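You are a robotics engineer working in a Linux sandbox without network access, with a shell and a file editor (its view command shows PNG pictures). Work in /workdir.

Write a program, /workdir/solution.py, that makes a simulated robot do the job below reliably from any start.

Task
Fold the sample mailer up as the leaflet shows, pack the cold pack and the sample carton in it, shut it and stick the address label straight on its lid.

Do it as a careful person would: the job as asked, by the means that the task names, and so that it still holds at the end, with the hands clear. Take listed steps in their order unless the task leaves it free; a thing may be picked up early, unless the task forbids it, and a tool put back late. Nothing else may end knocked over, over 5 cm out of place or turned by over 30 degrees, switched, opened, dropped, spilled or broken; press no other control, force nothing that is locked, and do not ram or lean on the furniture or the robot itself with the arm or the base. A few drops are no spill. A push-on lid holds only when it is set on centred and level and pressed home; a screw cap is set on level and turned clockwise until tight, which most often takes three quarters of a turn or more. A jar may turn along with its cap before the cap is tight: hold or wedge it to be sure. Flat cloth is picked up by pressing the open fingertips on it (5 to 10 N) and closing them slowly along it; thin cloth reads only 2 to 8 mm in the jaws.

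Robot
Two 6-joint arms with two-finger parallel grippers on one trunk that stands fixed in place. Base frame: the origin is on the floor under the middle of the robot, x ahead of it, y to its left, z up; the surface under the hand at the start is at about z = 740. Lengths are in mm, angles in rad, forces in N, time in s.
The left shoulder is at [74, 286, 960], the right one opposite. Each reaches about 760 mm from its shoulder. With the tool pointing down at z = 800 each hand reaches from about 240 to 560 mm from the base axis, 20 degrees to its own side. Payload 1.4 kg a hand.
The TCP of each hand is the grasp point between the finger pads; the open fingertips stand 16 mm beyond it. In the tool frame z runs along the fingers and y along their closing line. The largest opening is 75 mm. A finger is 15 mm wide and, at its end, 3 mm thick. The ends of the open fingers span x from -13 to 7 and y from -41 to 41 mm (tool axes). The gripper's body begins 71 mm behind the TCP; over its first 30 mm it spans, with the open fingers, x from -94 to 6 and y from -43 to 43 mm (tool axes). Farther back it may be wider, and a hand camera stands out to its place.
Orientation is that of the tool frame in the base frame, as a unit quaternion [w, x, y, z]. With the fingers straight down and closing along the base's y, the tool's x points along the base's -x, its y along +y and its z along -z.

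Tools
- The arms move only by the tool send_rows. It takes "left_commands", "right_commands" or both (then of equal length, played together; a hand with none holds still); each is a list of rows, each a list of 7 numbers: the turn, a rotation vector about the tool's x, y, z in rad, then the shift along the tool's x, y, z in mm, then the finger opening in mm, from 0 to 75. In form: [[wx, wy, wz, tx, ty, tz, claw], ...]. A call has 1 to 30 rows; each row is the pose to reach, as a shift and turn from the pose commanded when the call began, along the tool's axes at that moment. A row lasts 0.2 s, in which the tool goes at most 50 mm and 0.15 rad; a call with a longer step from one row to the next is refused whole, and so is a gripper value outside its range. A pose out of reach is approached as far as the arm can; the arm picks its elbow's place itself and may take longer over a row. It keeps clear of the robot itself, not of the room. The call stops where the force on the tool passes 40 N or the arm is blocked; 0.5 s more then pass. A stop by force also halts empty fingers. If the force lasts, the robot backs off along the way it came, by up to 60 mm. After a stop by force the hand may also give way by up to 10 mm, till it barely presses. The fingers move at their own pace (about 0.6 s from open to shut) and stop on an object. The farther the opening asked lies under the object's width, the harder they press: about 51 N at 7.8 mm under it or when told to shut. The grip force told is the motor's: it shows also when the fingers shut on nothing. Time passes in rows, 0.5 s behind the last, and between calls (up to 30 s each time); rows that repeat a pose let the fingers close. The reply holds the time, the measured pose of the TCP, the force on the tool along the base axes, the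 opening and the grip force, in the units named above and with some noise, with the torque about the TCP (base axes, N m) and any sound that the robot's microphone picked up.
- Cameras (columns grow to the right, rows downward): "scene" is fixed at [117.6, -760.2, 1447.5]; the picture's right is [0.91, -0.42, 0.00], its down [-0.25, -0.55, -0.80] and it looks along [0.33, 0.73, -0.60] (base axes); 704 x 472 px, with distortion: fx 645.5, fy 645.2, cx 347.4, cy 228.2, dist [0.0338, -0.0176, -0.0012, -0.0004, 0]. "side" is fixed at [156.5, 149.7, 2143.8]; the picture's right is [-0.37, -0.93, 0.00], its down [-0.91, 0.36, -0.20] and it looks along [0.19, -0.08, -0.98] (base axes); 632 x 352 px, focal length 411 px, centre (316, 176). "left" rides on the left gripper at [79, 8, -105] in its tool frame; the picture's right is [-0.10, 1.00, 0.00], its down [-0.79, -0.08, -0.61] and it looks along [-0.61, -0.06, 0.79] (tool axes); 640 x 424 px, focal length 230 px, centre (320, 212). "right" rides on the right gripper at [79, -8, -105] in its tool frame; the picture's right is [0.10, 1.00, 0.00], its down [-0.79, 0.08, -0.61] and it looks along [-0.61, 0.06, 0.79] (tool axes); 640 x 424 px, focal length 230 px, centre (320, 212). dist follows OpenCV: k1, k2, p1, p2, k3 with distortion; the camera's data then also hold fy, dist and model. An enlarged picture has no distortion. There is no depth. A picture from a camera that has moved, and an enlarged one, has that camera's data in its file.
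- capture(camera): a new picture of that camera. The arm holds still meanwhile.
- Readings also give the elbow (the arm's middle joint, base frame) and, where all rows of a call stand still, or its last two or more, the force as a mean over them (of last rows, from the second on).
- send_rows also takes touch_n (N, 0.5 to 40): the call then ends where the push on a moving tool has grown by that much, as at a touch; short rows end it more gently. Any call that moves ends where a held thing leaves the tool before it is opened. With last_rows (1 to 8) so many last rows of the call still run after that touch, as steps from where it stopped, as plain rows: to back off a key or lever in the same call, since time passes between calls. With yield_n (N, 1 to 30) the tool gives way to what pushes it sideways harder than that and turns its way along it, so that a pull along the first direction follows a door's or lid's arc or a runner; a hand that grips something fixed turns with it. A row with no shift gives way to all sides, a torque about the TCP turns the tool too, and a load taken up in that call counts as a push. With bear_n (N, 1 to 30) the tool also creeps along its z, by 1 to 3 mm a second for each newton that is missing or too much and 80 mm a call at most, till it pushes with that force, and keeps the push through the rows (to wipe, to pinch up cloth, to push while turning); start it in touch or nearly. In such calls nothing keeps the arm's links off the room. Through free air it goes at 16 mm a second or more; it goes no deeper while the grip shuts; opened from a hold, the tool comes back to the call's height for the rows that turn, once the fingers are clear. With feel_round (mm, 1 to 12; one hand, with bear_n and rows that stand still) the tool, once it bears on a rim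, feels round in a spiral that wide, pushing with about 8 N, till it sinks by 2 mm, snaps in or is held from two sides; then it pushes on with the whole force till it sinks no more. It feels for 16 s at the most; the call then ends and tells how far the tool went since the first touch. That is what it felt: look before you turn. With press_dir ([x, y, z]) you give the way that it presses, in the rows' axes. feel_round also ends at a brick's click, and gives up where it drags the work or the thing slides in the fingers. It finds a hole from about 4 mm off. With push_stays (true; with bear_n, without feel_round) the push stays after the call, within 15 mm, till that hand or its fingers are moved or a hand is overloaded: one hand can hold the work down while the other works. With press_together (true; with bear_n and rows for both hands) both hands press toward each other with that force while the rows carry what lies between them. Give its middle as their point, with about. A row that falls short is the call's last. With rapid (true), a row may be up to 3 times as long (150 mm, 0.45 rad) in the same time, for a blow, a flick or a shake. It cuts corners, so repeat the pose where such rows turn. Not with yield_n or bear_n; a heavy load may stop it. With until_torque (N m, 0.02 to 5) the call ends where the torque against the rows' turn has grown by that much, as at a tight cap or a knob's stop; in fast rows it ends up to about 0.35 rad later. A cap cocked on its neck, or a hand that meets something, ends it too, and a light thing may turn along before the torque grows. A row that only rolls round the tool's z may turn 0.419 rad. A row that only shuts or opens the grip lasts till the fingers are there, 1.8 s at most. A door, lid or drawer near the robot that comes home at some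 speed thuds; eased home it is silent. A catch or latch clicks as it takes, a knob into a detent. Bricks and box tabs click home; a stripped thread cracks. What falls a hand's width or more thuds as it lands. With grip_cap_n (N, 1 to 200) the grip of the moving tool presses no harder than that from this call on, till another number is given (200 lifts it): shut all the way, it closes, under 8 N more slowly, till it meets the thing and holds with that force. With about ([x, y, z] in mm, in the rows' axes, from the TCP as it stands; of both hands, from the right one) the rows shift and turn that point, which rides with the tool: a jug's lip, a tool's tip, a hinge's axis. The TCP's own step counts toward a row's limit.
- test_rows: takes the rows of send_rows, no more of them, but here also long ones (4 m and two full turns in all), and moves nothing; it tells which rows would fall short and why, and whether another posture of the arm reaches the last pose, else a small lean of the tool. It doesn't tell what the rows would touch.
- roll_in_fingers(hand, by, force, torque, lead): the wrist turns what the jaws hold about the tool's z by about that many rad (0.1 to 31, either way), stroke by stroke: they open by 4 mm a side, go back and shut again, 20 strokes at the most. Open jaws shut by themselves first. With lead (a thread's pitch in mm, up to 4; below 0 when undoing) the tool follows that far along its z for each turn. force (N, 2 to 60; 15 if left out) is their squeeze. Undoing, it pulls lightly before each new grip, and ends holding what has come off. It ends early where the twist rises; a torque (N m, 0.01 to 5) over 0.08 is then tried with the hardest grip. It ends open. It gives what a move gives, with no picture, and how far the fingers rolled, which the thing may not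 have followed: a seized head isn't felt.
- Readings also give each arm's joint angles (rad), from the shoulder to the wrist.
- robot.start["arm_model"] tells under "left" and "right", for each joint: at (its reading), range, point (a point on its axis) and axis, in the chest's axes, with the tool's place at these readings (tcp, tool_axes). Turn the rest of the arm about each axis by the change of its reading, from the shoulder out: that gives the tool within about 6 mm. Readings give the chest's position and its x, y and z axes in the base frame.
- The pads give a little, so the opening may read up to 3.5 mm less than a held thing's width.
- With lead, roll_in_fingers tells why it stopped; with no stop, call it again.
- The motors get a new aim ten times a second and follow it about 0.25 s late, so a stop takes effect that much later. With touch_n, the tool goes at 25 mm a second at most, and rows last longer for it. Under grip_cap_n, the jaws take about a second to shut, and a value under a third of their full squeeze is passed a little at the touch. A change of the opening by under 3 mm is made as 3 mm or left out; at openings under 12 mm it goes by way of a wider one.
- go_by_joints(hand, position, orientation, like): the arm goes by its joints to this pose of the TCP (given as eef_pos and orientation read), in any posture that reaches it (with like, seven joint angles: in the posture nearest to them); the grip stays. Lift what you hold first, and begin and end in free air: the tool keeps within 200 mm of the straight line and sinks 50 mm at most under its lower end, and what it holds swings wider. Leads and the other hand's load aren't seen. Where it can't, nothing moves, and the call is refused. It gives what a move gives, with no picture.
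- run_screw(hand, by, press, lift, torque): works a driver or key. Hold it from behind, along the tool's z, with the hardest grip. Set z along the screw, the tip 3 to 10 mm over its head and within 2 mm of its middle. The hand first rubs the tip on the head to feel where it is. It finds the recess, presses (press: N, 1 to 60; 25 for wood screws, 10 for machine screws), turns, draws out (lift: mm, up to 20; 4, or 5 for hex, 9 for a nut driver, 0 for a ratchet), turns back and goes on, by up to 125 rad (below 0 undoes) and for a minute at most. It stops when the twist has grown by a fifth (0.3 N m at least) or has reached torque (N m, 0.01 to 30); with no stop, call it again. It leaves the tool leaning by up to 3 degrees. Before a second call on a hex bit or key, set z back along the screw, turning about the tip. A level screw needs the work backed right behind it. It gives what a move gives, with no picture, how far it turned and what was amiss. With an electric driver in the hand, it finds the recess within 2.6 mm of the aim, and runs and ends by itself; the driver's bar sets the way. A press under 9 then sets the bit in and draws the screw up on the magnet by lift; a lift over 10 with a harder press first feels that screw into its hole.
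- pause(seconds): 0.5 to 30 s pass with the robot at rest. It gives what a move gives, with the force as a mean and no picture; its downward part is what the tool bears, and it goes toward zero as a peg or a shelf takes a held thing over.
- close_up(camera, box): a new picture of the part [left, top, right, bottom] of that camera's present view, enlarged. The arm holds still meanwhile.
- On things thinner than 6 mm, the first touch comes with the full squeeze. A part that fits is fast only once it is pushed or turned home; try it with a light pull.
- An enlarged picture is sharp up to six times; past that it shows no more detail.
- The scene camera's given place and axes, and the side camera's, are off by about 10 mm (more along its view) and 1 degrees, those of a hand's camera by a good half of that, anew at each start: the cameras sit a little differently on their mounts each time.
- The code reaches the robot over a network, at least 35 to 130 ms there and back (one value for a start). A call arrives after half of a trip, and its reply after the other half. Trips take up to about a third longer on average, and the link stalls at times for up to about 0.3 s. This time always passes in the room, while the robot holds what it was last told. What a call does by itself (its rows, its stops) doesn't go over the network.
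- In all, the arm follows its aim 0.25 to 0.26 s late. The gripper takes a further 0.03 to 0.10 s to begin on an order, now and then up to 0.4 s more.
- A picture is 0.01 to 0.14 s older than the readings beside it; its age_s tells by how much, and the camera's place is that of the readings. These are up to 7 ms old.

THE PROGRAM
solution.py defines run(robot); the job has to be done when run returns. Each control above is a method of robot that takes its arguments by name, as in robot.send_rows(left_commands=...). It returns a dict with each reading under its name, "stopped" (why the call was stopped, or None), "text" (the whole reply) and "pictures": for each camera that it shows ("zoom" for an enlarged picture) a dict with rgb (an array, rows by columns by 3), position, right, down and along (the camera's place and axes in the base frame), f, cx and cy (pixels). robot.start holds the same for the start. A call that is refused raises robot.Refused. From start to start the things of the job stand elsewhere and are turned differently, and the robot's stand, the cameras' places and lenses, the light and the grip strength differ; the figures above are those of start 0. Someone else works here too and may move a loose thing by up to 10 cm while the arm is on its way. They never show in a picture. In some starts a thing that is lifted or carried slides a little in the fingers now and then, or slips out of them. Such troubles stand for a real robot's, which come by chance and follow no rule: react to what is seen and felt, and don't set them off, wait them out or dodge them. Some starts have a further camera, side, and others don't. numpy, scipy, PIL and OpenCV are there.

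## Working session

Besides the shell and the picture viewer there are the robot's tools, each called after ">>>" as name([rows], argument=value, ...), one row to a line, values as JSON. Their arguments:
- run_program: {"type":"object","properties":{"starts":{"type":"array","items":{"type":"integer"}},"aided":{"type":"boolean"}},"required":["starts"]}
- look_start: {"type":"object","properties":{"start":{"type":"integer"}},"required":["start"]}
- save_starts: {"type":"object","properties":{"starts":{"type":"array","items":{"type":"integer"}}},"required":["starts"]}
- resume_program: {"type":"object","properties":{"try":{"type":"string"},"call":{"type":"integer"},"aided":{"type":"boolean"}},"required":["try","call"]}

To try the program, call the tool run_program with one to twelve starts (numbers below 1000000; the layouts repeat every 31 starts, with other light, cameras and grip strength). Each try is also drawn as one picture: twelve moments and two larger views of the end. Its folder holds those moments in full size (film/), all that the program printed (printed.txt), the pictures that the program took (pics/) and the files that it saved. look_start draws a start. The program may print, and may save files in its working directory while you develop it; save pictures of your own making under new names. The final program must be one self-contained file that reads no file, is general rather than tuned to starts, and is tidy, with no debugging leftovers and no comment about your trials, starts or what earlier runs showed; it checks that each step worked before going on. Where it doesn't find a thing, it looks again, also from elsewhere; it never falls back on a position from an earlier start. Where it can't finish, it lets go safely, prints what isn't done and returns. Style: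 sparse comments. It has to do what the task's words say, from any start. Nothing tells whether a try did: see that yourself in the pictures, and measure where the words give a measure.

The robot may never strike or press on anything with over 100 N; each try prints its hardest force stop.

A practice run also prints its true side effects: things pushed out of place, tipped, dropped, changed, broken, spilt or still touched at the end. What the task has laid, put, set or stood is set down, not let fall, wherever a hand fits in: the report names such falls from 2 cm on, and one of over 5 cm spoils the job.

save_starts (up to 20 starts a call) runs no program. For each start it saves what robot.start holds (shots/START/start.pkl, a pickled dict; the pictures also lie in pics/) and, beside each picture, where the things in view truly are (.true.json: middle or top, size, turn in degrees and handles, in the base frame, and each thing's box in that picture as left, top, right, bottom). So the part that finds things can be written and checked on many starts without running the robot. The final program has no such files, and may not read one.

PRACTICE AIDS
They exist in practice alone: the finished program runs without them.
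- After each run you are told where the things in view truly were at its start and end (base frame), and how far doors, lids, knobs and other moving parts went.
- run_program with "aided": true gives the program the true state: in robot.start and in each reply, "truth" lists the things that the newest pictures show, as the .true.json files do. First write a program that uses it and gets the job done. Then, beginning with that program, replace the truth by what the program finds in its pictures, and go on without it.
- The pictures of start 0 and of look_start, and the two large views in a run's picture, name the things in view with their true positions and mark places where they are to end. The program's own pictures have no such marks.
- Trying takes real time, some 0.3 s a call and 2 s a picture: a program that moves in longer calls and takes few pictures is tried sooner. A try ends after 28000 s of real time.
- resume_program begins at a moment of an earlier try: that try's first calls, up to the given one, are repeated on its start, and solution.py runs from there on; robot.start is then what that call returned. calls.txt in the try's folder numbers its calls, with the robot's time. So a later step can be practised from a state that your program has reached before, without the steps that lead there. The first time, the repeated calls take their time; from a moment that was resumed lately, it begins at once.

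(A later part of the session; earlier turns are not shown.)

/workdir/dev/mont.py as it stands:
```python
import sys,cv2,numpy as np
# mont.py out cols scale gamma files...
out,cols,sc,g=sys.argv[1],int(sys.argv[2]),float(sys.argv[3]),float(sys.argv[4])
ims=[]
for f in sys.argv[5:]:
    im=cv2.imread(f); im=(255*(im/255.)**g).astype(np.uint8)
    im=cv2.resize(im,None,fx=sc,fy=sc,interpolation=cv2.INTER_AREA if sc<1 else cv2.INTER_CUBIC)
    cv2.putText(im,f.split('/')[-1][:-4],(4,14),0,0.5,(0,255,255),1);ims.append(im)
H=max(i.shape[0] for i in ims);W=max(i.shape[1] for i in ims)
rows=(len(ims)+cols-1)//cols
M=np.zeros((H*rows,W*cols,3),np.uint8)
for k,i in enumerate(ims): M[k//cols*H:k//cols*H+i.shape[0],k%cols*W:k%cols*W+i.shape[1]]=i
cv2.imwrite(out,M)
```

```bash
cd /workdir && cat dev/harness.py && cat dev/lg.sh && cat dev/build.py
```

```text
# ---- development harness
from scipy.optimize import least_squares
import pickle,base64,zlib,time,sys,io,traceback
np.set_printoptions(precision=1,suppress=True,linewidth=200)
T0=time.time();_print=print;LOGF=open('log.txt','w');NOTES=[]
def print(*a): _print(*a,file=LOGF,flush=True)
def flag(*a): print('!!',*a);NOTES.append('[%d] '%ROBOT.n+' '.join(map(str,a)))
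class Counted:
    def __init__(s,robot,n=0): s._r=robot;s.n=n;s.start=robot.start;s.Refused=robot.Refused;s.truth={};s.last={};s.pics=0
    def shot(s,tag):
        s.n+=1;r=s._r.capture(camera='scene');cv2.imwrite(f'{tag}{s.n:03d}.jpg',r['pictures']['scene']['rgb'][:,:,::-1],[1,92])
    def __getattr__(s,k):
        def f(**a):
            s.n+=1;r=getattr(s._r,k)(**a)
            if k in('capture','close_up'):
                s.pics+=1;s.last={t['name'].replace('sample mailer ',''):t for t in r.get('truth') or []};s.truth.update(s.last);RECENT.update(s.last)
            elif k!='pause': RECENT.clear()
            if r.get('stopped'):
                flag('stop in',stack(),str(r['stopped'])[:110]);s.shot('stop')
            x=[l for l in r['text'].split('\n') if not l.startswith(('left_','right_','chest','t:','left joints','right joints','stopped','stops so far','heard: nothing')) and 'f, cx and cy' not in l and l]
            if x and k in('send_rows','pause','go_by_joints'):
                print('  [%d]'%s.n,stack(1),str(x)[:260],r.get('heard',''))
                if 'reach' in str(x) or 'leant' in str(x): NOTES.append('[%d] %s %s'%(s.n,stack(1),str(x).replace('out of reach, approached as far as the arm can','')[:130]))
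            return r
        return f
RECENT={}
def stack(n=2):
    f=sys._getframe();L=[]
    while f:
        if f.f_code.co_name not in('stack','f','follow','do','hold','approach','let_go','carry','travel','lift_off','sweep','repeated','<genexpr>','send','logged','look','fit_mailer','g','sighting','sight_near'): L.append(f.f_code.co_name)
        f=f.f_back
    return '<'.join(L[:n])
class Pk(pickle.Pickler):
    def persistent_id(s,o):
        if isinstance(o,Counted): return 'robot'
        if isinstance(o,type) and o.__name__ in globals() and globals()[o.__name__] is o: return 'cls:'+o.__name__
def checkpoint(name,b):
    with open(f'ck_{name}.pkl','wb') as f: Pk(f).dump((ROBOT.n,name,b))
    print('CK',name,'call',ROBOT.n,'pics',ROBOT.pics,'%.0fs'%(time.time()-T0))
LONG={'front wall':'front','back wall':'back','lid':'lid','tuck flap':'tuck'}
for _h in HANDS: LONG.update({_h+' front ear':_h+' front ear',_h+' back ear':_h+' back ear',_h+' outer wall':_h+' outer',_h+' wall top':_h+' top',_h+' inner wall':_h+' inner',_h+' lid wing':_h+' wing'})
def short(c): return {'front':'FW','back':'BW','lid':'LID','tuck':'TK'}.get(c) or ''.join(w[0].upper() for w in c.split())
def true_state(t):
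    A={LONG[k]:v['now'] for k,v in t.items() if k in LONG};m=t.get('sample mailer')
    if m is None: return None,A
    P=[vec(0,0,0)];Q=[vec(*m['centre'])]
    for k,v in t.items():
        p=LONG.get(k,'')
        if p.endswith('outer'): P.append(vec(PANELS[p][1][0],0,0));Q.append(v['pivot'])
        if p in('front','back'): P.append(vec(0,PANELS[p][1][1],0));Q.append(v['pivot'])
        if p.endswith('inner') and p.replace('inner','outer') in A and p.replace('inner','top') in A: P.append(spot(p,A,PANELS[p][1][0],0));Q.append(v['pivot'])
    P,Q=np.array(P,float),np.array(Q,float)
    x=least_squares(lambda x:np.r_[(tf(flat(*x),P)-Q)[:,:2].ravel(),wrap(x[2]-m['yaw'])],[*m['centre'][:2],m['yaw']]).x
    return flat(*x),A
def fmt(T): return '(%.0f %.0f %.1f)'%(*T[:2,3],yaw_of(T))
def fmt1(T): return '(%.1f %.1f %.1f)'%(*T[:2,3],yaw_of(T))
def angs(A): return ' '.join(f'{short(c)}{A[c]:.0f}' for c in CREASES if c in A and abs(A[c])>1.5)
def wh(b,h,tag=''): print(' ',tag,h,'goal',b.goal(h)[:3,3],'is',b.tip(h)[:3,3],'F',b.axes(h).T@b.rig.reply[h+'_wrist_force'],'gap',b.rig.arms[h].gap)
def snap(b,tag='',cam='scene',room=60):
    v=b.rig.zoom(cam,np.vstack([mailer_points(b.M,b.angles)+d for d in room*np.vstack([np.eye(3),-np.eye(3)[:2]])]))
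    if v: cv2.imwrite(f's{ROBOT.n:03d}_{tag}.jpg',v.rgb[:,:,::-1],[1,92])
    M,A=true_state(RECENT);print('  snap',tag,ROBOT.n,fmt1(inv(b.M)@b.off@M) if M is not None else '',angs(A))
def logged(step,args):
    b=args[0]
    if isinstance(b,Rehearsal): return step(*args)
    name=step.__name__+''.join('_'+a.split()[0] for a in args[1:] if isinstance(a,str))
    if 'hold' not in name: print('>',name,ROBOT.n)
    try: ok=step(*args)
    except Miss as e: flag('miss',name,e);raise
    if not ok: flag('failed',name,'gaps',b.gap('left'),b.gap('right'),angs(b.angles))
    return ok
_fit=fit_mailer
def fit_mailer(views,M0,A0,loose,far=False):
    t=time.time();M,A,share=_fit(views,M0,A0,loose,far);TM,TA=true_state(RECENT);b=BENCH
    if TM is not None: TM=b.off@TM
    if 'keep' in FLAGS:
        V=[dict(v.__dict__,rgb=cv2.imencode('.png',v.rgb)[1]) for v in views];pickle.dump((V,M0,A0,loose,far,TM,TA,stack(),M,A,share),open(f'look{ROBOT.n:03d}.pkl','wb'))
    bad={c:A[c]-TA[c] for c in TA if abs(A[c]-TA[c])>(5 if c in loose or c in('front','back','lid') else 12)};D=inv(TM)@M if TM is not None else np.eye(4)
    print('  look',ROBOT.n,stack(1),''.join(v.name[:2]+' ' for v in views)+'share %.2f'%share,'moved',fmt1(inv(M0)@M),'err',fmt1(D) if TM is not None else '?','|',angs(TA or A),'| off',' '.join(f'{short(c)}{d:+.0f}' for c,d in bad.items()),'%.1fs'%(time.time()-t))
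    if bad or np.linalg.norm(D[:2,3])>3.5 or abs(yaw_of(D))>2 or share<=.52:
        if 'quiet' not in FLAGS: flag('look',stack(1),'%.2f'%share,fmt1(D),' '.join(f'{short(c)}{d:+.0f}' for c,d in bad.items()))
    if 'truth' in FLAGS: return M if TM is None else TM,{**A0,**TA},1
    return M,A,share
_calibrate=calibrate
def calibrate(b,count):
    ok=_calibrate(b,count);M=true_state(RECENT)[0]
    if ok and M is not None: b.off=b.M@inv(M)
    print('calibrated',ok,fmt(b.M),'vs true',fmt1(inv(M)@b.M) if M is not None else '');return ok
_sighting=sighting
def sighting(view,name,near=None):
    T=_sighting(view,name,near);t=ROBOT.last.get(name)
    if view.name in HANDS and stack(1)!='<listcomp>':
        o='  sight %d %s %s '%(ROBOT.n,stack(1),name)+(fmt(T) if T is not None else 'none')
        if t:
            X=BENCH.off@flat(*t['centre'][:2],t['yaw']);o+=' true %s z%.0f tilt %s'%(fmt(X),t['centre'][2],t.get('tilt'))
        print(o)
    return T
def traced(name,after=None):
    f=globals()[name]
    def g(b,*a):
        if isinstance(b,Rehearsal): return f(b,*a)
        print('>',name,ROBOT.n,*[x for x in a if isinstance(x,(str,int))]);r=f(b,*a)
        if after: print('  ',after(b,*a))
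        return r
    globals()[name]=g
traced('push_blank',lambda b:'%s true %s'%(fmt(b.M),ROBOT.last.get('sample mailer',{}).get('centre')))
traced('slide',lambda b,n,m:'%s by %s now %s'%(n,m[:2,3],fmt(b.things[n])))
for _n in('fold_flap','release_flap','peel_label','turn_mailer','seat_tabs','put_down'): traced(_n,lambda b,*a:'gaps %s %s'%(b.gap('left'),b.gap('right')))
def run(robot):
    global ROBOT,BENCH
    ROBOT=Counted(robot);k0=0
    if STATE:
        class U(pickle.Unpickler):
            def persistent_load(s,p): return ROBOT if p=='robot' else globals()[p[4:]]
        ROBOT.n,k0,b=U(io.BytesIO(zlib.decompress(base64.b64decode(STATE)))).load()
    else: b=Bench(ROBOT);b.off=np.eye(4)
    BENCH=b;end='done';b.__dict__.setdefault('fetching',False)
    if STATE and 'under' not in b.room.__dict__: note(b,LABEL,b.things[LABEL])
    for a in b.rig.arms.values(): a.__dict__.setdefault('trim',np.zeros(6))
    try:
        if 'experiment' in globals(): return experiment(b)
        for k,(name,step) in enumerate(STEPS):
            if k0<=k<int(FLAGS.get('stop',99)):
                print('=====',k,name);step(b)
                for v in b.rig.lenses.values(): v.rgb=None
                if k==0: print('leaflet',fmt(b.room.blocks['leaflet'].place@shift(-150,0,0)),'edge',fmt(b.room.edge))
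                if k==1: print('sites',*map(fmt,b.sites))
                checkpoint(k+1,b)
        if 'stop' not in FLAGS: withdraw(b)
    except Exception as e:
        end='ENDED in %d %s: %r'%(k if 'k' in locals() else -1,name if 'k' in locals() else '',e);print(traceback.format_exc())
        if not isinstance(e,Trouble): end+=traceback.format_exc()[-500:]
        else:
            snap(b,'end')
            try: withdraw(b)
            except Exception as e2: end+=' withdraw: %r'%e2
    finally:
        print(end);_print('\n'.join(NOTES[-12:]));_print(end,'calls',ROBOT.n,'pics',ROBOT.pics,'%.0fs'%(time.time()-T0))
_do=Bench.do
def do(b,hand,legs,*a,**k):
    r=_do(b,hand,legs,*a,**k)
    if not isinstance(b,Rehearsal) and any(x and x in FLAGS.get('trace','').split(',') for x in stack(3).split('<')):
        n=ROBOT.n;v=b.rig.zoom(FLAGS.get('cam','scene'),np.vstack([mailer_points(b.M,b.angles)+d for d in 20*np.vstack([np.eye(3),-np.eye(3)[:2]])]))
        if v: cv2.imwrite(f't{n:03d}.jpg',v.rgb[:,:,::-1],[1,92])
        M,A=true_state(RECENT);arm=b.rig.arms[hand]
        print('   %d %s'%(n,hand[0]),b.goal(hand)[:3,3].round().astype(int),'lag',(b.goal(hand)-b.tip(hand))[:3,3].round().astype(int),'F',b.axes(hand).T@arm.force,'g%.0f'%arm.gap,fmt(inv(b.M)@b.off@M) if M is not None else '',angs(A))
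    return r
Bench.do=do
_follow=Rig.follow
def follow(rig,hand,legs,*a,**k):
    r=_follow(rig,hand,legs,*a,**k);b=BENCH;arm=rig.arms[hand]
    if b.M is not None:
        g=b.goal(hand);t=b.tip(hand);q=arm.command;m=np.minimum(q-LOW,HIGH-q)
        print('   m%d %s %s'%(ROBOT.n,stack(1),hand[0]),g[:3,3].round().astype(int),'lag',(g-t)[:3,3].round().astype(int),'F',(b.axes(hand).T@arm.force).round().astype(int),'g%.0f'%arm.gap,'dq',(1000*(q-arm.q)).round().astype(int),'J%d:%.2f'%(m.argmin()+1,m.min()) if m.min()<.1 else '')
        if 'lab' in FLAGS and 'lay_label' in stack(4) and 'find' not in stack(2) and ROBOT.n>0 and not k.get('free'):
            v=rig.zoom('scene',tf(b.M,[(-100,-80,60),(100,80,100),(100,-80,60),(-100,80,100)]));t=ROBOT.last.get(LABEL)
            if v: cv2.imwrite(f'l{ROBOT.n:03d}.jpg',v.rgb[:,:,::-1],[1,92])
            if t: X=inv(b.M)@b.off@flat(*t['centre'][:2],t['yaw'],t['centre'][2]);print('  label',ROBOT.n,X[:3,3],'%.1f'%yaw_of(X),'tilt',t.get('tilt'))
    return r
Rig.follow=follow
_settle=Rig.settle
def settle(rig,hand,*a):
    n=ROBOT.n;arm=rig.arms[hand];e=(arm.goal-arm.true())[:3,3];_settle(rig,hand,*a);print('   m%d settle %d'%(ROBOT.n,ROBOT.n-n),e,(arm.goal-arm.true())[:3,3])
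Rig.settle=settle
#!/bin/bash
# lg.sh RUN [from-pattern] [m]   (m: with moves)
f=/workdir/runs/$1/log.txt
sed -n "/${2:-=====}/,\$p" $f | grep -v -E '^\s+(File|~|\^)|^    [a-zA-Z~^]|^!! look|^Traceback' | { [ -z "$3" ] && grep -v -E '^   m[0-9]' || cat; } | sed -E 's/ (LFE|LBE|RFE|RBE|LO|RO|LT|LI|RT|RI|FW|BW)(8[7-9]|9[0-3])\b//g; s/  +/ /g; s/\[ /[/g; s/ le ri sc si//; s/ [0-9.]+s$//; s/ \| off$//' | cut -c1-170
import sys,glob,base64,zlib
# build.py                      -> the plain program
# build.py dev [flags] [ck.pkl] [extra.py] -> with the development overlay
s=''.join(open(f).read() for f in sorted(glob.glob('/workdir/src/?_*.py')))
if len(sys.argv)>1:
    a=sys.argv[2:];ck=[x for x in a if x.endswith('.pkl')];ex=[x for x in a if x.endswith('.py')]
    s=s.replace("if step(*args):","if logged(step, args):")
    s=s.replace("agreed = misfit <","print('misfit %.2f sights'%misfit,len(self.sights));agreed = misfit <")
    s+='\nFLAGS=%r\n'%dict((x+'=1').split('=')[:2] for x in a if x not in ck+ex)
    s+='STATE=%r\n'%(base64.b64encode(zlib.compress(open(ck[0],'rb').read())).decode() if ck else None)
    s+=open('/workdir/dev/harness.py').read()+''.join(open(x).read() for x in ex)
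compile(s,'solution.py','exec');open('/workdir/solution.py','w').write(s)
```

```bash
cd /workdir && dev/lg.sh 094_start9 '===== 8' m | sed -E 's/ dq.*//' | cut -c1-230 | head -150
```

```text
===== 8 shutting the lid
> shut_lid 740
 m741 shut_lid l [-426 -114 200] lag [-1 3 0] F [0 0 0] g60
 m742 shut_lid r [-86 -25 111] lag [1 0 0] F [0 0 0] g0
 look 745 lies_still ri sc si share 0.82 moved (-1.8 0.3 -0.1) err (-1.2 0.9 0.0) | TK72 LW84 RW102
 m746 shut_lid r [-86 -25 78] lag [2 4 3] F [0 0 0] g0
 m747 shut_lid r [-86 -25 66] lag [25 7 43] F [0 0 -12] g0
 m748 shut_lid l [-34 37 212] lag [2 3 2] F [0 0 0] g75
 m749 shut_lid l [-22 37 163] lag [7 1 1] F [0 0 0] g75
 m751 shut_lid l [-22 -35 147] lag [-2 1 -1] F [0 0 0] g75
 m752 shut_lid l [-24 -28 132] lag [-2 1 -1] F [0 0 0] g75
 m755 settle 3 [1. 2.1 -0.9] [-1.6 -0.9 -0.2]
 m756 shut_lid l [-23 -31 122] lag [5 5 3] F [0 0 0] g67
 m757 shut_lid l [-21 -13 113] lag [5 2 -1] F [0 0 0] g47
 m758 shut_lid l [-26 -30 76] lag [0 -22 -34] F [0 -1 -1] g49
!! stop in shut_lid<run stopped in row 12 (left hand): the held thing left the tool; the commanded pose is now the measured one
 m761 shut_lid l [-21 -29 123] lag [5 17 9] F [0 -2 -2] g70
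 m762 shut_lid l [-22 -59 66] lag [5 -35 -16] F [0 0 -10] g75
 m763 shut_lid l [-22 -59 96] lag [2 -11 -5] F [0 0 0] g74
 m764 shut_lid r [-86 -25 96] lag [3 -3 7] F [0 0 0] g0
 m766 lookout r [-135 -16 200] lag [1 1 0] F [0 0 0] g60
 m767 shut_lid r [-511 -192 200] lag [-1 1 1] F [0 0 0] g60
 m769 shut_lid l [-22 -42 111] lag [1 -6 -4] F [0 0 0] g48
 look 772 lies_still le sc si share 0.20 moved (-10.3 -39.4 1.9) err (0.8 34.7 0.9) | TK70 LW88 RW102 | off LID+90 TK+20 RW-12
 m773 lookout l [-101 -7 215] lag [0 -1 -2] F [0 0 0] g60
 look 776 shut_lid le sc si share 0.20 moved (-13.8 -37.0 -4.6) err (0.6 27.7 0.6) | LID11 TK56 LW88 RW102 | off TK+34 LID+78 RW-12
 look 779 shut_lid le sc si share 0.64 moved (-16.3 -63.8 -5.0) err (0.6 0.8 0.3) | LID11 TK56 LW88 RW102 | off TK+29 LID+75 RW-12
 m780 shut_lid l [-22 -42 111] lag [-1 -2 2] F [0 0 0] g0
 m781 shut_lid l [-22 -42 78] lag [1 -1 -2] F [0 0 0] g0
 m782 shut_lid l [-22 -42 66] lag [10 6 17] F [0 0 -22] g0
 m783 shut_lid l [-22 -42 96] lag [1 -4 1] F [0 0 0] g0
 m784 lookout l [-101 -7 215] lag [-2 -2 0] F [0 0 0] g60
 m785 lookout r [-101 -7 215] lag [-6 0 2] F [0 0 0] g60
 look 789 shut_lid share 0.65 moved (10.4 12.6 -3.1) err (0.5 0.8 0.1) | LID11 TK64 LW88 RW102 | off TK+25 RW-12 LID+71 RFE-14
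!! failed shut_lid gaps 60.4 60.0 LID82 TK89 LFE85 LBE86 LI94 LW90 RFE76 RI96 RW90
> shut_lid 789
 m790 shut_lid l [-408 -120 200] lag [0 1 0] F [0 0 0] g60
 m791 shut_lid r [-86 -25 111] lag [0 1 1] F [0 0 0] g0
 look 794 lies_still ri sc si share 0.76 moved (-1.0 0.2 0.1) err (-0.2 0.8 0.3) | LID11 TK64 LW88 RW102 | off RW-12 RFE-14 TK+27 LID+71
 m795 shut_lid r [-86 -25 78] lag [1 4 1] F [0 0 0] g0
 m796 shut_lid r [-86 -25 66] lag [27 15 36] F [0 0 -12] g0
 m797 shut_lid l [-34 37 212] lag [-9 -10 -1] F [0 0 0] g75
 m798 shut_lid l [-22 37 163] lag [5 3 -3] F [0 0 0] g75
 m800 shut_lid l [-22 -35 147] lag [0 0 0] F [0 0 0] g75
 m801 shut_lid l [-23 -28 129] lag [1 1 -1] F [0 0 0] g72
 m804 settle 3 [1. -0.6 -0.6] [0.5 -0.9 1.5]
 m805 shut_lid l [-23 -30 120] lag [2 5 1] F [0 0 0] g64
 m806 shut_lid l [-21 -13 113] lag [3 10 4] F [0 0 0] g33
 m807 shut_lid l [-24 -33 86] lag [-1 3 2] F [0 -1 -1] g33
 m808 shut_lid l [-21 -57 85] lag [2 -7 1] F [0 -1 -3] g70
 m809 shut_lid l [-22 -63 66] lag [2 -7 -7] F [0 0 -10] g74
 m810 shut_lid l [-22 -63 96] lag [1 -3 2] F [0 0 0] g75
 m811 shut_lid r [-86 -25 96] lag [0 -2 1] F [0 0 0] g0
 m812 lookout r [-135 -16 200] lag [1 0 1] F [0 0 0] g60
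 m813 shut_lid r [-530 -66 200] lag [-1 -1 0] F [0 0 0] g60
 m814 shut_lid l [-22 -42 111] lag [-1 0 -1] F [0 0 0] g0
 look 817 lies_still le sc si share 0.83 moved (-1.7 -0.9 3.1) err (0.2 0.8 0.5) | LID80 TK98 LW89 RW104 | off LID+12 TK-13 RW-14
 m818 lookout l [-101 -7 215] lag [1 0 0] F [0 0 0] g60
 look 821 shut_lid le sc si share 0.85 moved (-2.1 -1.3 3.0) err (-0.2 0.3 0.4) | LID80 TK98 LW89 RW104 | off RW-14
 m822 shut_lid l [-22 -42 111] lag [0 0 1] F [0 0 0] g0
 m823 shut_lid l [-22 -42 78] lag [2 2 -5] F [0 0 0] g0
 m824 shut_lid l [-22 -42 66] lag [5 6 -7] F [0 0 -22] g0
 m825 shut_lid l [-22 -42 96] lag [2 1 2] F [0 0 0] g0
 m826 lookout l [-101 -7 215] lag [0 1 1] F [0 0 0] g60
 m827 lookout r [-101 -7 215] lag [-2 1 -1] F [0 0 0] g60
 look 831 shut_lid share 0.83 moved (0.4 0.5 -0.0) err (0.1 0.8 0.4) | LID80 LW89 RW107 | off RW-18
!! failed shut_lid gaps 60.4 59.7 LID81 TK88 LFE86 LBE86 LI94 LW88 RFE82 RI96 RW89
> shut_lid 831
 m832 shut_lid l [-412 -98 200] lag [-1 2 0] F [0 0 0] g60
 m833 shut_lid r [-86 -25 111] lag [1 0 1] F [0 0 0] g0
 look 836 lies_still ri sc si share 0.86 moved (-1.2 0.4 -0.0) err (-1.1 1.2 0.3) | LID80 TK98 LW89 RW107 | off RW-18
 m837 shut_lid r [-86 -25 78] lag [2 3 1] F [0 0 0] g0
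 m838 shut_lid r [-86 -25 66] lag [24 16 36] F [0 0 -12] g0
 m839 shut_lid l [-34 37 212] lag [-4 -1 2] F [0 0 0] g75
 m840 shut_lid l [-22 37 163] lag [1 -2 2] F [0 0 0] g75
 m842 shut_lid l [-22 -35 147] lag [-1 0 -1] F [0 0 0] g75
 m843 shut_lid l [-23 -28 129] lag [1 -1 1] F [0 0 0] g72
 m846 settle 3 [-1.2 -0.5 1. ] [-3.9 2.3 -0.8]
 m847 shut_lid l [-23 -30 120] lag [3 5 3] F [0 0 0] g64
 m848 shut_lid l [-21 -13 113] lag [1 4 3] F [0 0 0] g31
 m849 shut_lid l [-22 -28 84] lag [7 7 -6] F [0 -1 -1] g31
 m850 shut_lid l [-21 -58 92] lag [5 8 5] F [0 -1 -3] g70
 m851 shut_lid l [-22 -66 66] lag [8 5 -11] F [0 0 -10] g74
 m852 shut_lid l [-22 -66 96] lag [-3 -4 0] F [0 0 0] g74
 m853 shut_lid r [-86 -25 96] lag [1 -4 -1] F [0 0 0] g0
 m854 lookout r [-135 -16 200] lag [1 -1 1] F [0 0 0] g60
 m855 shut_lid r [-528 -93 200] lag [4 -5 -6] F [0 0 0] g60
 m856 shut_lid l [-22 -42 111] lag [1 0 2] F [0 0 0] g0
 look 859 lies_still le sc si share 0.84 moved (4.1 8.0 -2.2) err (0.3 0.7 0.4) | LID82 TK96 LW89 RW111 | off TK-13 LID+10 RW-21
 m860 lookout l [-101 -7 215] lag [0 -3 -1] F [0 0 0] g60
 look 863 shut_lid le sc si share 0.84 moved (3.8 7.9 -2.3) err (-0.1 0.7 0.4) | LID82 TK96 LW89 RW111 | off RW-21
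 m864 shut_lid l [-22 -42 111] lag [-1 0 3] F [0 0 0] g0
 m865 shut_lid l [-22 -42 78] lag [1 2 -2] F [0 0 0] g0
!! stop in shut_lid<run stopped in row 8 (left hand): the force on the tool passed its limit at 86 N (the readings are from after the 
 m867 shut_lid l [-27 -49 62] lag [0 0 0] F [0 0 -22] g0
!! failed hold_left gaps 0.0 59.7 LID83 TK85 LFE85 LBE86 LW90 RFE82 RI96 RW90
 m868 shut_lid l [-27 -49 92] lag [0 1 4] F [0 0 0] g0
 m870 shut_lid l [-22 -42 111] lag [0 -1 -1] F [0 0 0] g0
 look 873 lies_still le sc si share 0.82 moved (-1.5 1.0 -0.3) err (-0.6 0.7 0.5) | LID91 TK89 LW89 RW133 | off LID-6 RW-43
 m874 shut_lid l [-22 -42 78] lag [3 2 3] F [0 0 0] g0
 m875 shut_lid l [-22 -42 66] lag [4 5 8] F [0 0 -22] g0
 m876 shut_lid l [-22 -42 96] lag [1 -2 1] F [0 0 0] g0
 m877 lookout l [-101 -7 215] lag [2 0 -1] F [0 0 0] g60
 m879 lookout r [-101 -7 215] lag [-3 0 -1] F [0 0 0] g60
 look 883 shut_lid share 0.80 moved (-0.3 1.3 -0.5) err (0.9 0.9 0.1) | LID91 LW89 RW133 | off RW-44 LID-8
!! failed shut_lid gaps 59.7 59.7 LID83 TK86 LFE85 LBE86 LT95 LW89 RFE83 RI95 RW89
<run_path>.Trouble: the lid does not shut

 snap end 884 (-0.9 -0.9 -0.1) LID91 LW89 RW133
 m885 withdraw r [-528 -77 200] lag [0 2 0] F [0 0 0] g60
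 m886 withdraw l [-410 -127 200] lag [0 0 0] F [0 0 0] g75
 m887 withdraw r [-528 -77 200] lag [2 -3 -1] F [0 0 0] g75
ENDED in 8 shutting the lid: Trouble('the lid does not shut')
```

```bash
cd /workdir && for r in 094_start1 094_start20 092_start5; do echo "#### $r"; dev/lg.sh $r '===== 7' m | sed -E 's/ dq.*//' | cut -c1-200 | sed -n '/===== 8/,/===== 9/p' | head -70; done
```

```text
#### 094_start1
===== 8 shutting the lid
> shut_lid 613
 m614 shut_lid l [-428 -80 200] lag [-1 1 1] F [0 0 0] g60
 m615 shut_lid r [-86 -25 111] lag [1 -1 1] F [0 0 0] g0
 look 618 lies_still ri sc si share 0.86 moved (0.2 -0.2 0.0) err (0.2 -0.0 -0.0) | TK67 LW103 RW102
 m619 shut_lid r [-86 -25 78] lag [1 0 2] F [0 0 0] g0
 m620 shut_lid r [-86 -25 66] lag [1 -2 6] F [0 0 -12] g0
 m621 shut_lid l [-34 37 212] lag [-5 -3 2] F [0 0 0] g75
 m622 shut_lid l [-22 37 163] lag [1 -4 0] F [0 0 0] g75
 m624 shut_lid l [-22 -35 147] lag [-1 -1 -2] F [0 0 0] g75
 m625 shut_lid l [-24 -28 133] lag [-1 -3 -1] F [0 0 0] g75
 m628 settle 3 [-3.5 -0. -1.1] [-1.4 1.2 -0.4]
 m629 shut_lid l [-23 -32 123] lag [-2 -1 -3] F [0 0 0] g69
 m630 shut_lid l [-21 -13 113] lag [1 8 -1] F [0 0 0] g32
 m631 shut_lid l [-22 -34 86] lag [-1 3 -2] F [0 0 -1] g32
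 m632 shut_lid l [-21 -59 89] lag [1 -10 0] F [0 -1 -3] g70
 m633 shut_lid l [-22 -66 66] lag [1 -11 -9] F [0 0 -10] g75
 m634 shut_lid l [-22 -66 96] lag [1 -1 2] F [0 0 0] g75
 m635 shut_lid r [-86 -25 96] lag [-1 -1 -4] F [0 0 0] g0
!! stop in lookout<shut_lid stopped in row 10 (left hand): the arm was blocked (arm near the other arm); the commanded pose is now the mea
 m637 lookout r [-110 -19 154] lag [0 0 0] F [0 0 0] g60
 [639] lookout ['right hand out of reach, approached as far as the arm can: row 3 (row 3: the arm would meet the other arm; short by 8.0 mm and 0.105 rad)'] 
 m639 lookout r [-116 -18 164] lag [0 0 0] F [0 0 0] g60
<run_path>.Trouble: the right hand was stopped on its way

 snap end 640 (-0.1 -0.1 0.0) LID80 TK98 LW103 RW102
 m642 withdraw l [-428 -80 200] lag [0 0 -1] F [0 0 0] g75
 m644 withdraw r [-489 -288 200] lag [-2 2 -1] F [0 0 0] g75
ENDED in 8 shutting the lid: Trouble('the right hand was stopped on its way')
#### 094_start20
===== 8 shutting the lid
> shut_lid 553
 m554 shut_lid l [-382 -89 200] lag [0 3 -1] F [0 0 0] g60
 m555 shut_lid r [-86 -25 111] lag [1 -3 1] F [0 0 0] g0
 look 559 lies_still share 0.84 moved (-0.4 -0.8 -0.1) err (-0.3 -0.6 -0.1) | TK67 LW103 RW102
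 m560 shut_lid r [-86 -25 78] lag [1 3 2] F [0 0 0] g0
 m561 shut_lid r [-86 -25 66] lag [2 0 4] F [0 0 -12] g0
 m562 shut_lid l [-34 37 212] lag [-4 -1 -1] F [0 0 0] g75
 m563 shut_lid l [-22 37 163] lag [1 0 0] F [0 0 0] g75
 m565 shut_lid l [-22 -35 147] lag [-3 -1 -1] F [0 0 0] g75
 m566 shut_lid l [-24 -28 133] lag [0 -3 -1] F [0 0 0] g75
 m569 settle 3 [-2.7 -0.7 -1.1] [-0.1 -0.7 -0.6]
 m570 shut_lid l [-23 -32 123] lag [0 2 -2] F [0 0 0] g69
 m571 shut_lid l [-21 -13 113] lag [3 10 2] F [0 0 0] g32
 m572 shut_lid l [-24 -34 86] lag [0 5 3] F [0 0 -1] g31
 m573 shut_lid l [-21 -61 84] lag [2 -9 1] F [0 -1 -3] g70
 m574 shut_lid l [-22 -66 66] lag [2 -10 -9] F [0 0 -10] g75
 m575 shut_lid l [-22 -66 96] lag [-1 -2 -3] F [0 0 0] g75
 m576 shut_lid r [-86 -25 96] lag [-1 -1 -4] F [0 0 0] g0
 m577 lookout r [-135 -16 200] lag [2 0 -1] F [0 0 0] g60
 m578 shut_lid r [-540 -274 200] lag [0 3 -1] F [0 0 0] g60
 m579 shut_lid l [-22 -42 111] lag [-2 -1 -2] F [0 0 0] g0
 look 582 lies_still le sc si share 0.83 moved (-0.2 -0.1 0.0) err (0.2 0.1 0.1) | LID80 TK98 LW103 RW102 | off LID+6 LW-13
 m583 shut_lid l [-22 -42 78] lag [4 3 -5] F [0 0 0] g0
 m584 shut_lid l [-22 -42 66] lag [9 7 -10] F [0 0 -22] g0
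 m585 shut_lid l [-22 -42 96] lag [0 -2 0] F [0 0 0] g0
 m586 lookout l [-101 -7 215] lag [0 -2 -4] F [0 0 0] g60
 m587 lookout r [-91 -33 215] lag [-3 0 0] F [0 0 0] g60
 look 591 shut_lid share 0.83 moved (-0.3 -0.2 -0.1) err (0.0 -0.1 -0.1) | LID81 TK97 LW103 RW102 | off RW-13 LW-13
!! failed shut_lid gaps 60.5 59.5 LID81 TK90 LFE81 LBE81 LT83 LW90 RFE84 RI97 RW90
> shut_lid 591
 m592 shut_lid l [-382 -89 200] lag [-1 3 2] F [0 0 0] g60
 m593 shut_lid r [-86 -25 111] lag [0 -1 1] F [0 0 0] g0
 look 597 lies_still share 0.88 moved (-0.6 -0.1 0.1) err (-0.6 -0.2 -0.0) | LID81 TK97 LW103 RW102 | off RW-13 LW-14
 m598 shut_lid r [-86 -25 78] lag [1 2 2] F [0 0 0] g0
 m599 shut_lid r [-86 -25 66] lag [1 0 2] F [0 0 -12] g0
 m600 shut_lid l [-34 37 212] lag [-1 2 2] F [0 0 0] g75
 m601 shut_lid l [-22 37 163] lag [2 1 2] F [0 0 0] g75
 m603 shut_lid l [-22 -35 147] lag [-3 0 0] F [0 0 0] g75
 m604 shut_lid l [-23 -28 129] lag [1 -1 0] F [0 0 0] g72
 m607 settle 3 [-1.2 -1.1 0.1] [0.7 -0.7 1.8]
 m608 shut_lid l [-23 -30 120] lag [3 7 2] F [0 0 0] g64
 m609 shut_lid l [-21 -13 113] lag [1 6 3] F [0 0 0] g33
 m610 shut_lid l [-22 -30 84] lag [6 11 7] F [0 -1 -1] g33
 m611 shut_lid l [-21 -61 79] lag [4 3 6] F [0 -1 -3] g70
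 m612 shut_lid l [-22 -65 66] lag [6 6 3] F [0 0 -10] g75
 m613 shut_lid l [-22 -65 96] lag [-3 -2 1] F [0 0 0] g75
 m614 shut_lid r [-86 -25 96] lag [-1 0 -4] F [0 0 0] g0
 m615 lookout r [-135 -16 200] lag [2 -2 -1] F [0 0 0] g60
 m616 shut_lid r [-540 -273 200] lag [-1 1 -1] F [0 0 0] g60
 m617 shut_lid l [-22 -42 111] lag [-2 0 0] F [0 0 0] g0
 look 620 lies_still le sc si share 0.87 moved (0.2 0.1 0.1) err (0.4 0.0 -0.0) | LID92 TK88 LW103 RW102 | off LW-13
 m621 shut_lid l [-22 -42 78] lag [4 4 2] F [0 0 0] g0
 m622 shut_lid l [-22 -42 66] lag [5 2 6] F [0 0 -22] g0
 m623 shut_lid l [-22 -42 96] lag [0 -1 3] F [0 0 0] g0
 m624 lookout l [-101 -7 215] lag [1 -1 -1] F [0 0 0] g59
 m625 lookout r [-91 -33 215] lag [-4 0 -1] F [0 0 0] g60
 look 629 shut_lid share 0.88 moved (-0.1 -0.1 -0.1) err (0.1 -0.2 -0.2) | LID92 LW103 RW102 | off RW-12 LW-13
CK 9 call 629 pics 211
===== 9 sticking the label on
#### 092_start5
===== 8 shutting the lid
> shut_lid 552
 m553 shut_lid l [-391 -117 200] lag [1 2 -1] F [0 0 0] g60
 m554 shut_lid r [-86 -25 111] lag [1 -3 0] F [0 0 0] g0
 look 557 lies_still ri sc si share 0.84 moved (-0.0 -0.4 -0.0) err (-0.7 -0.1 -0.5) | TK62 LW103 RW102
 m558 shut_lid r [-86 -25 78] lag [3 3 3] F [0 0 0] g0
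 m559 shut_lid r [-86 -25 66] lag [1 0 3] F [0 0 -12] g0
 m560 shut_lid l [-34 37 212] lag [-3 2 1] F [0 0 0] g75
 m561 shut_lid l [-22 37 163] lag [1 -2 0] F [0 0 0] g75
 m563 shut_lid l [-22 -35 147] lag [-3 1 -1] F [0 0 0] g75
 m564 shut_lid l [-25 -28 134] lag [0 -2 -1] F [0 0 0] g75
 m568 shut_lid l [-24 -32 125] lag [1 0 -1] F [0 0 0] g70
 m569 shut_lid l [-21 -13 113] lag [5 13 3] F [0 0 0] g30
 m570 shut_lid l [-26 -35 88] lag [1 5 3] F [0 0 -1] g31
 m571 shut_lid l [-21 -63 85] lag [0 -7 0] F [0 -1 -3] g70
 m572 shut_lid l [-22 -68 66] lag [0 -6 -9] F [0 0 -10] g74
 m573 shut_lid l [-22 -68 96] lag [-5 -1 -1] F [0 0 0] g75
 m574 shut_lid r [-86 -25 96] lag [-2 0 -3] F [0 0 0] g0
 m575 lookout r [-135 -16 200] lag [0 -1 0] F [0 0 0] g60
 m576 shut_lid r [-549 -122 200] lag [0 0 -1] F [0 0 0] g60
 m577 shut_lid l [-22 -42 111] lag [-2 0 -1] F [0 0 0] g0
 look 580 lies_still le sc si share 0.82 moved (0.1 0.1 0.0) err (-0.5 0.1 -0.0) | LID80 TK98 LW103 RW102 | off LW-13
 m581 shut_lid l [-22 -42 78] lag [2 3 -1] F [0 0 0] g0
 m582 shut_lid l [-22 -42 66] lag [1 0 7] F [0 0 -22] g0
 m583 shut_lid l [-22 -42 96] lag [0 -2 1] F [0 0 0] g0
 m584 lookout l [-101 -7 215] lag [-2 0 -4] F [0 0 0] g60
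 m585 lookout r [-101 -7 215] lag [-2 0 -2] F [0 0 0] g60
 look 589 shut_lid share 0.80 moved (0.2 0.1 -0.1) err (-0.5 -0.2 -0.1) | LID92 LW103 RW102 | off LW-13
CK 9 call 589 pics 196
===== 9 sticking the label on
```

```bash
cd /workdir && ls runs/094_start9 | head -50; ls runs/094_start9/pics | tail -40 | tr '\n' ' '; cat dev/pc.py; ls *.png tmp/*.png | tail -30 | tr '\n' ' '
```

```text
calls.txt
ck_1.pkl
ck_2.pkl
ck_3.pkl
ck_4.pkl
ck_5.pkl
ck_6.pkl
ck_7.pkl
ck_8.pkl
film
film.png
log.txt
look179.pkl
look186.pkl
look199.pkl
look207.pkl
look216.pkl
look231.pkl
look246.pkl
look257.pkl
look274.pkl
look280.pkl
look299.pkl
look304.pkl
look312.pkl
look323.pkl
look338.pkl
look352.pkl
look362.pkl
look373.pkl
look388.pkl
look402.pkl
look412.pkl
look420.pkl
look450.pkl
look463.pkl
look472.pkl
look494.pkl
look501.pkl
look506.pkl
look515.pkl
look524.pkl
look539.pkl
look548.pkl
look566.pkl
look577.pkl
look584.pkl
look591.pkl
look601.pkl
look610.pkl
889_zoom.json 889_zoom.png 890_zoom.json 890_zoom.png 893_zoom.json 893_zoom.png 894_zoom.json 894_zoom.png 895_zoom.json 895_zoom.png 917_zoom.json 917_zoom.png 918_zoom.json 918_zoom.png 919_zoom.json 919_zoom.png 921_zoom.json 921_zoom.png 922_zoom.json 922_zoom.png 923_zoom.json 923_zoom.png 927_scene.json 927_scene.png 931_zoom.json 931_zoom.png 932_zoom.json 932_zoom.png 933_zoom.json 933_zoom.png 940_zoom.json 940_zoom.png 941_zoom.json 941_zoom.png 942_zoom.json 942_zoom.png 943_zoom.json 943_zoom.png 944_zoom.json 944_zoom.png import sys,glob,subprocess
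# pc.py run cols scale gamma calls... -> tmp/m.png
run='/workdir/runs/'+sys.argv[1]
def table(run):
    calls=[int(l.split()[0]) for l in open(run+'/calls.txt') if l.split() and l.split()[-1] in('capture','close_up')]
    pics=[p for p in sorted(glob.glob(run+'/pics/*.png'),key=lambda p:int(p.split('/')[-1].split('_')[0])) if '/000_' not in p]
    return dict(zip(calls[-len(pics):],pics)),len(calls),len(pics)
if __name__=='__main__':
    T,a,b=table(run);F=[T[int(c)] for c in sys.argv[5:]];print(a,b,F)
    subprocess.run(['python','/workdir/dev/mont.py','/workdir/tmp/m.png',*sys.argv[2:5],*F])
tmp/a.png tmp/b.png tmp/foot.png tmp/m.png tmp/m1.png tmp/m2.png tmp/sc0.png tmp/sc1.png ls: cannot access '*.png': No such file or directory
```

```bash
cd /workdir && python dev/pc.py 094_start9 2 1.0 0.8 815 819 828 829 2>&1 | tail -1; cp tmp/m.png tmp/m1.png; python dev/pc.py 094_start20 2 1.0 0.8 588 589 590 626 | tail -1; ls runs/094_start20 | grep jpg | tr '\n' ' '
```

```text
307 307 ['/workdir/runs/094_start9/pics/874_zoom.png', '/workdir/runs/094_start9/pics/878_zoom.png', '/workdir/runs/094_start9/pics/887_zoom.png', '/workdir/runs/094_start9/pics/888_zoom.png']
250 250 ['/workdir/runs/094_start20/pics/642_zoom.png', '/workdir/runs/094_start20/pics/643_zoom.png', '/workdir/runs/094_start20/pics/644_zoom.png', '/workdir/runs/094_start20/pics/681_zoom.png']
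l668.jpg l670.jpg l684.jpg l701.jpg l703.jpg s711_end.jpg stop398.jpg stop666.jpg 
```

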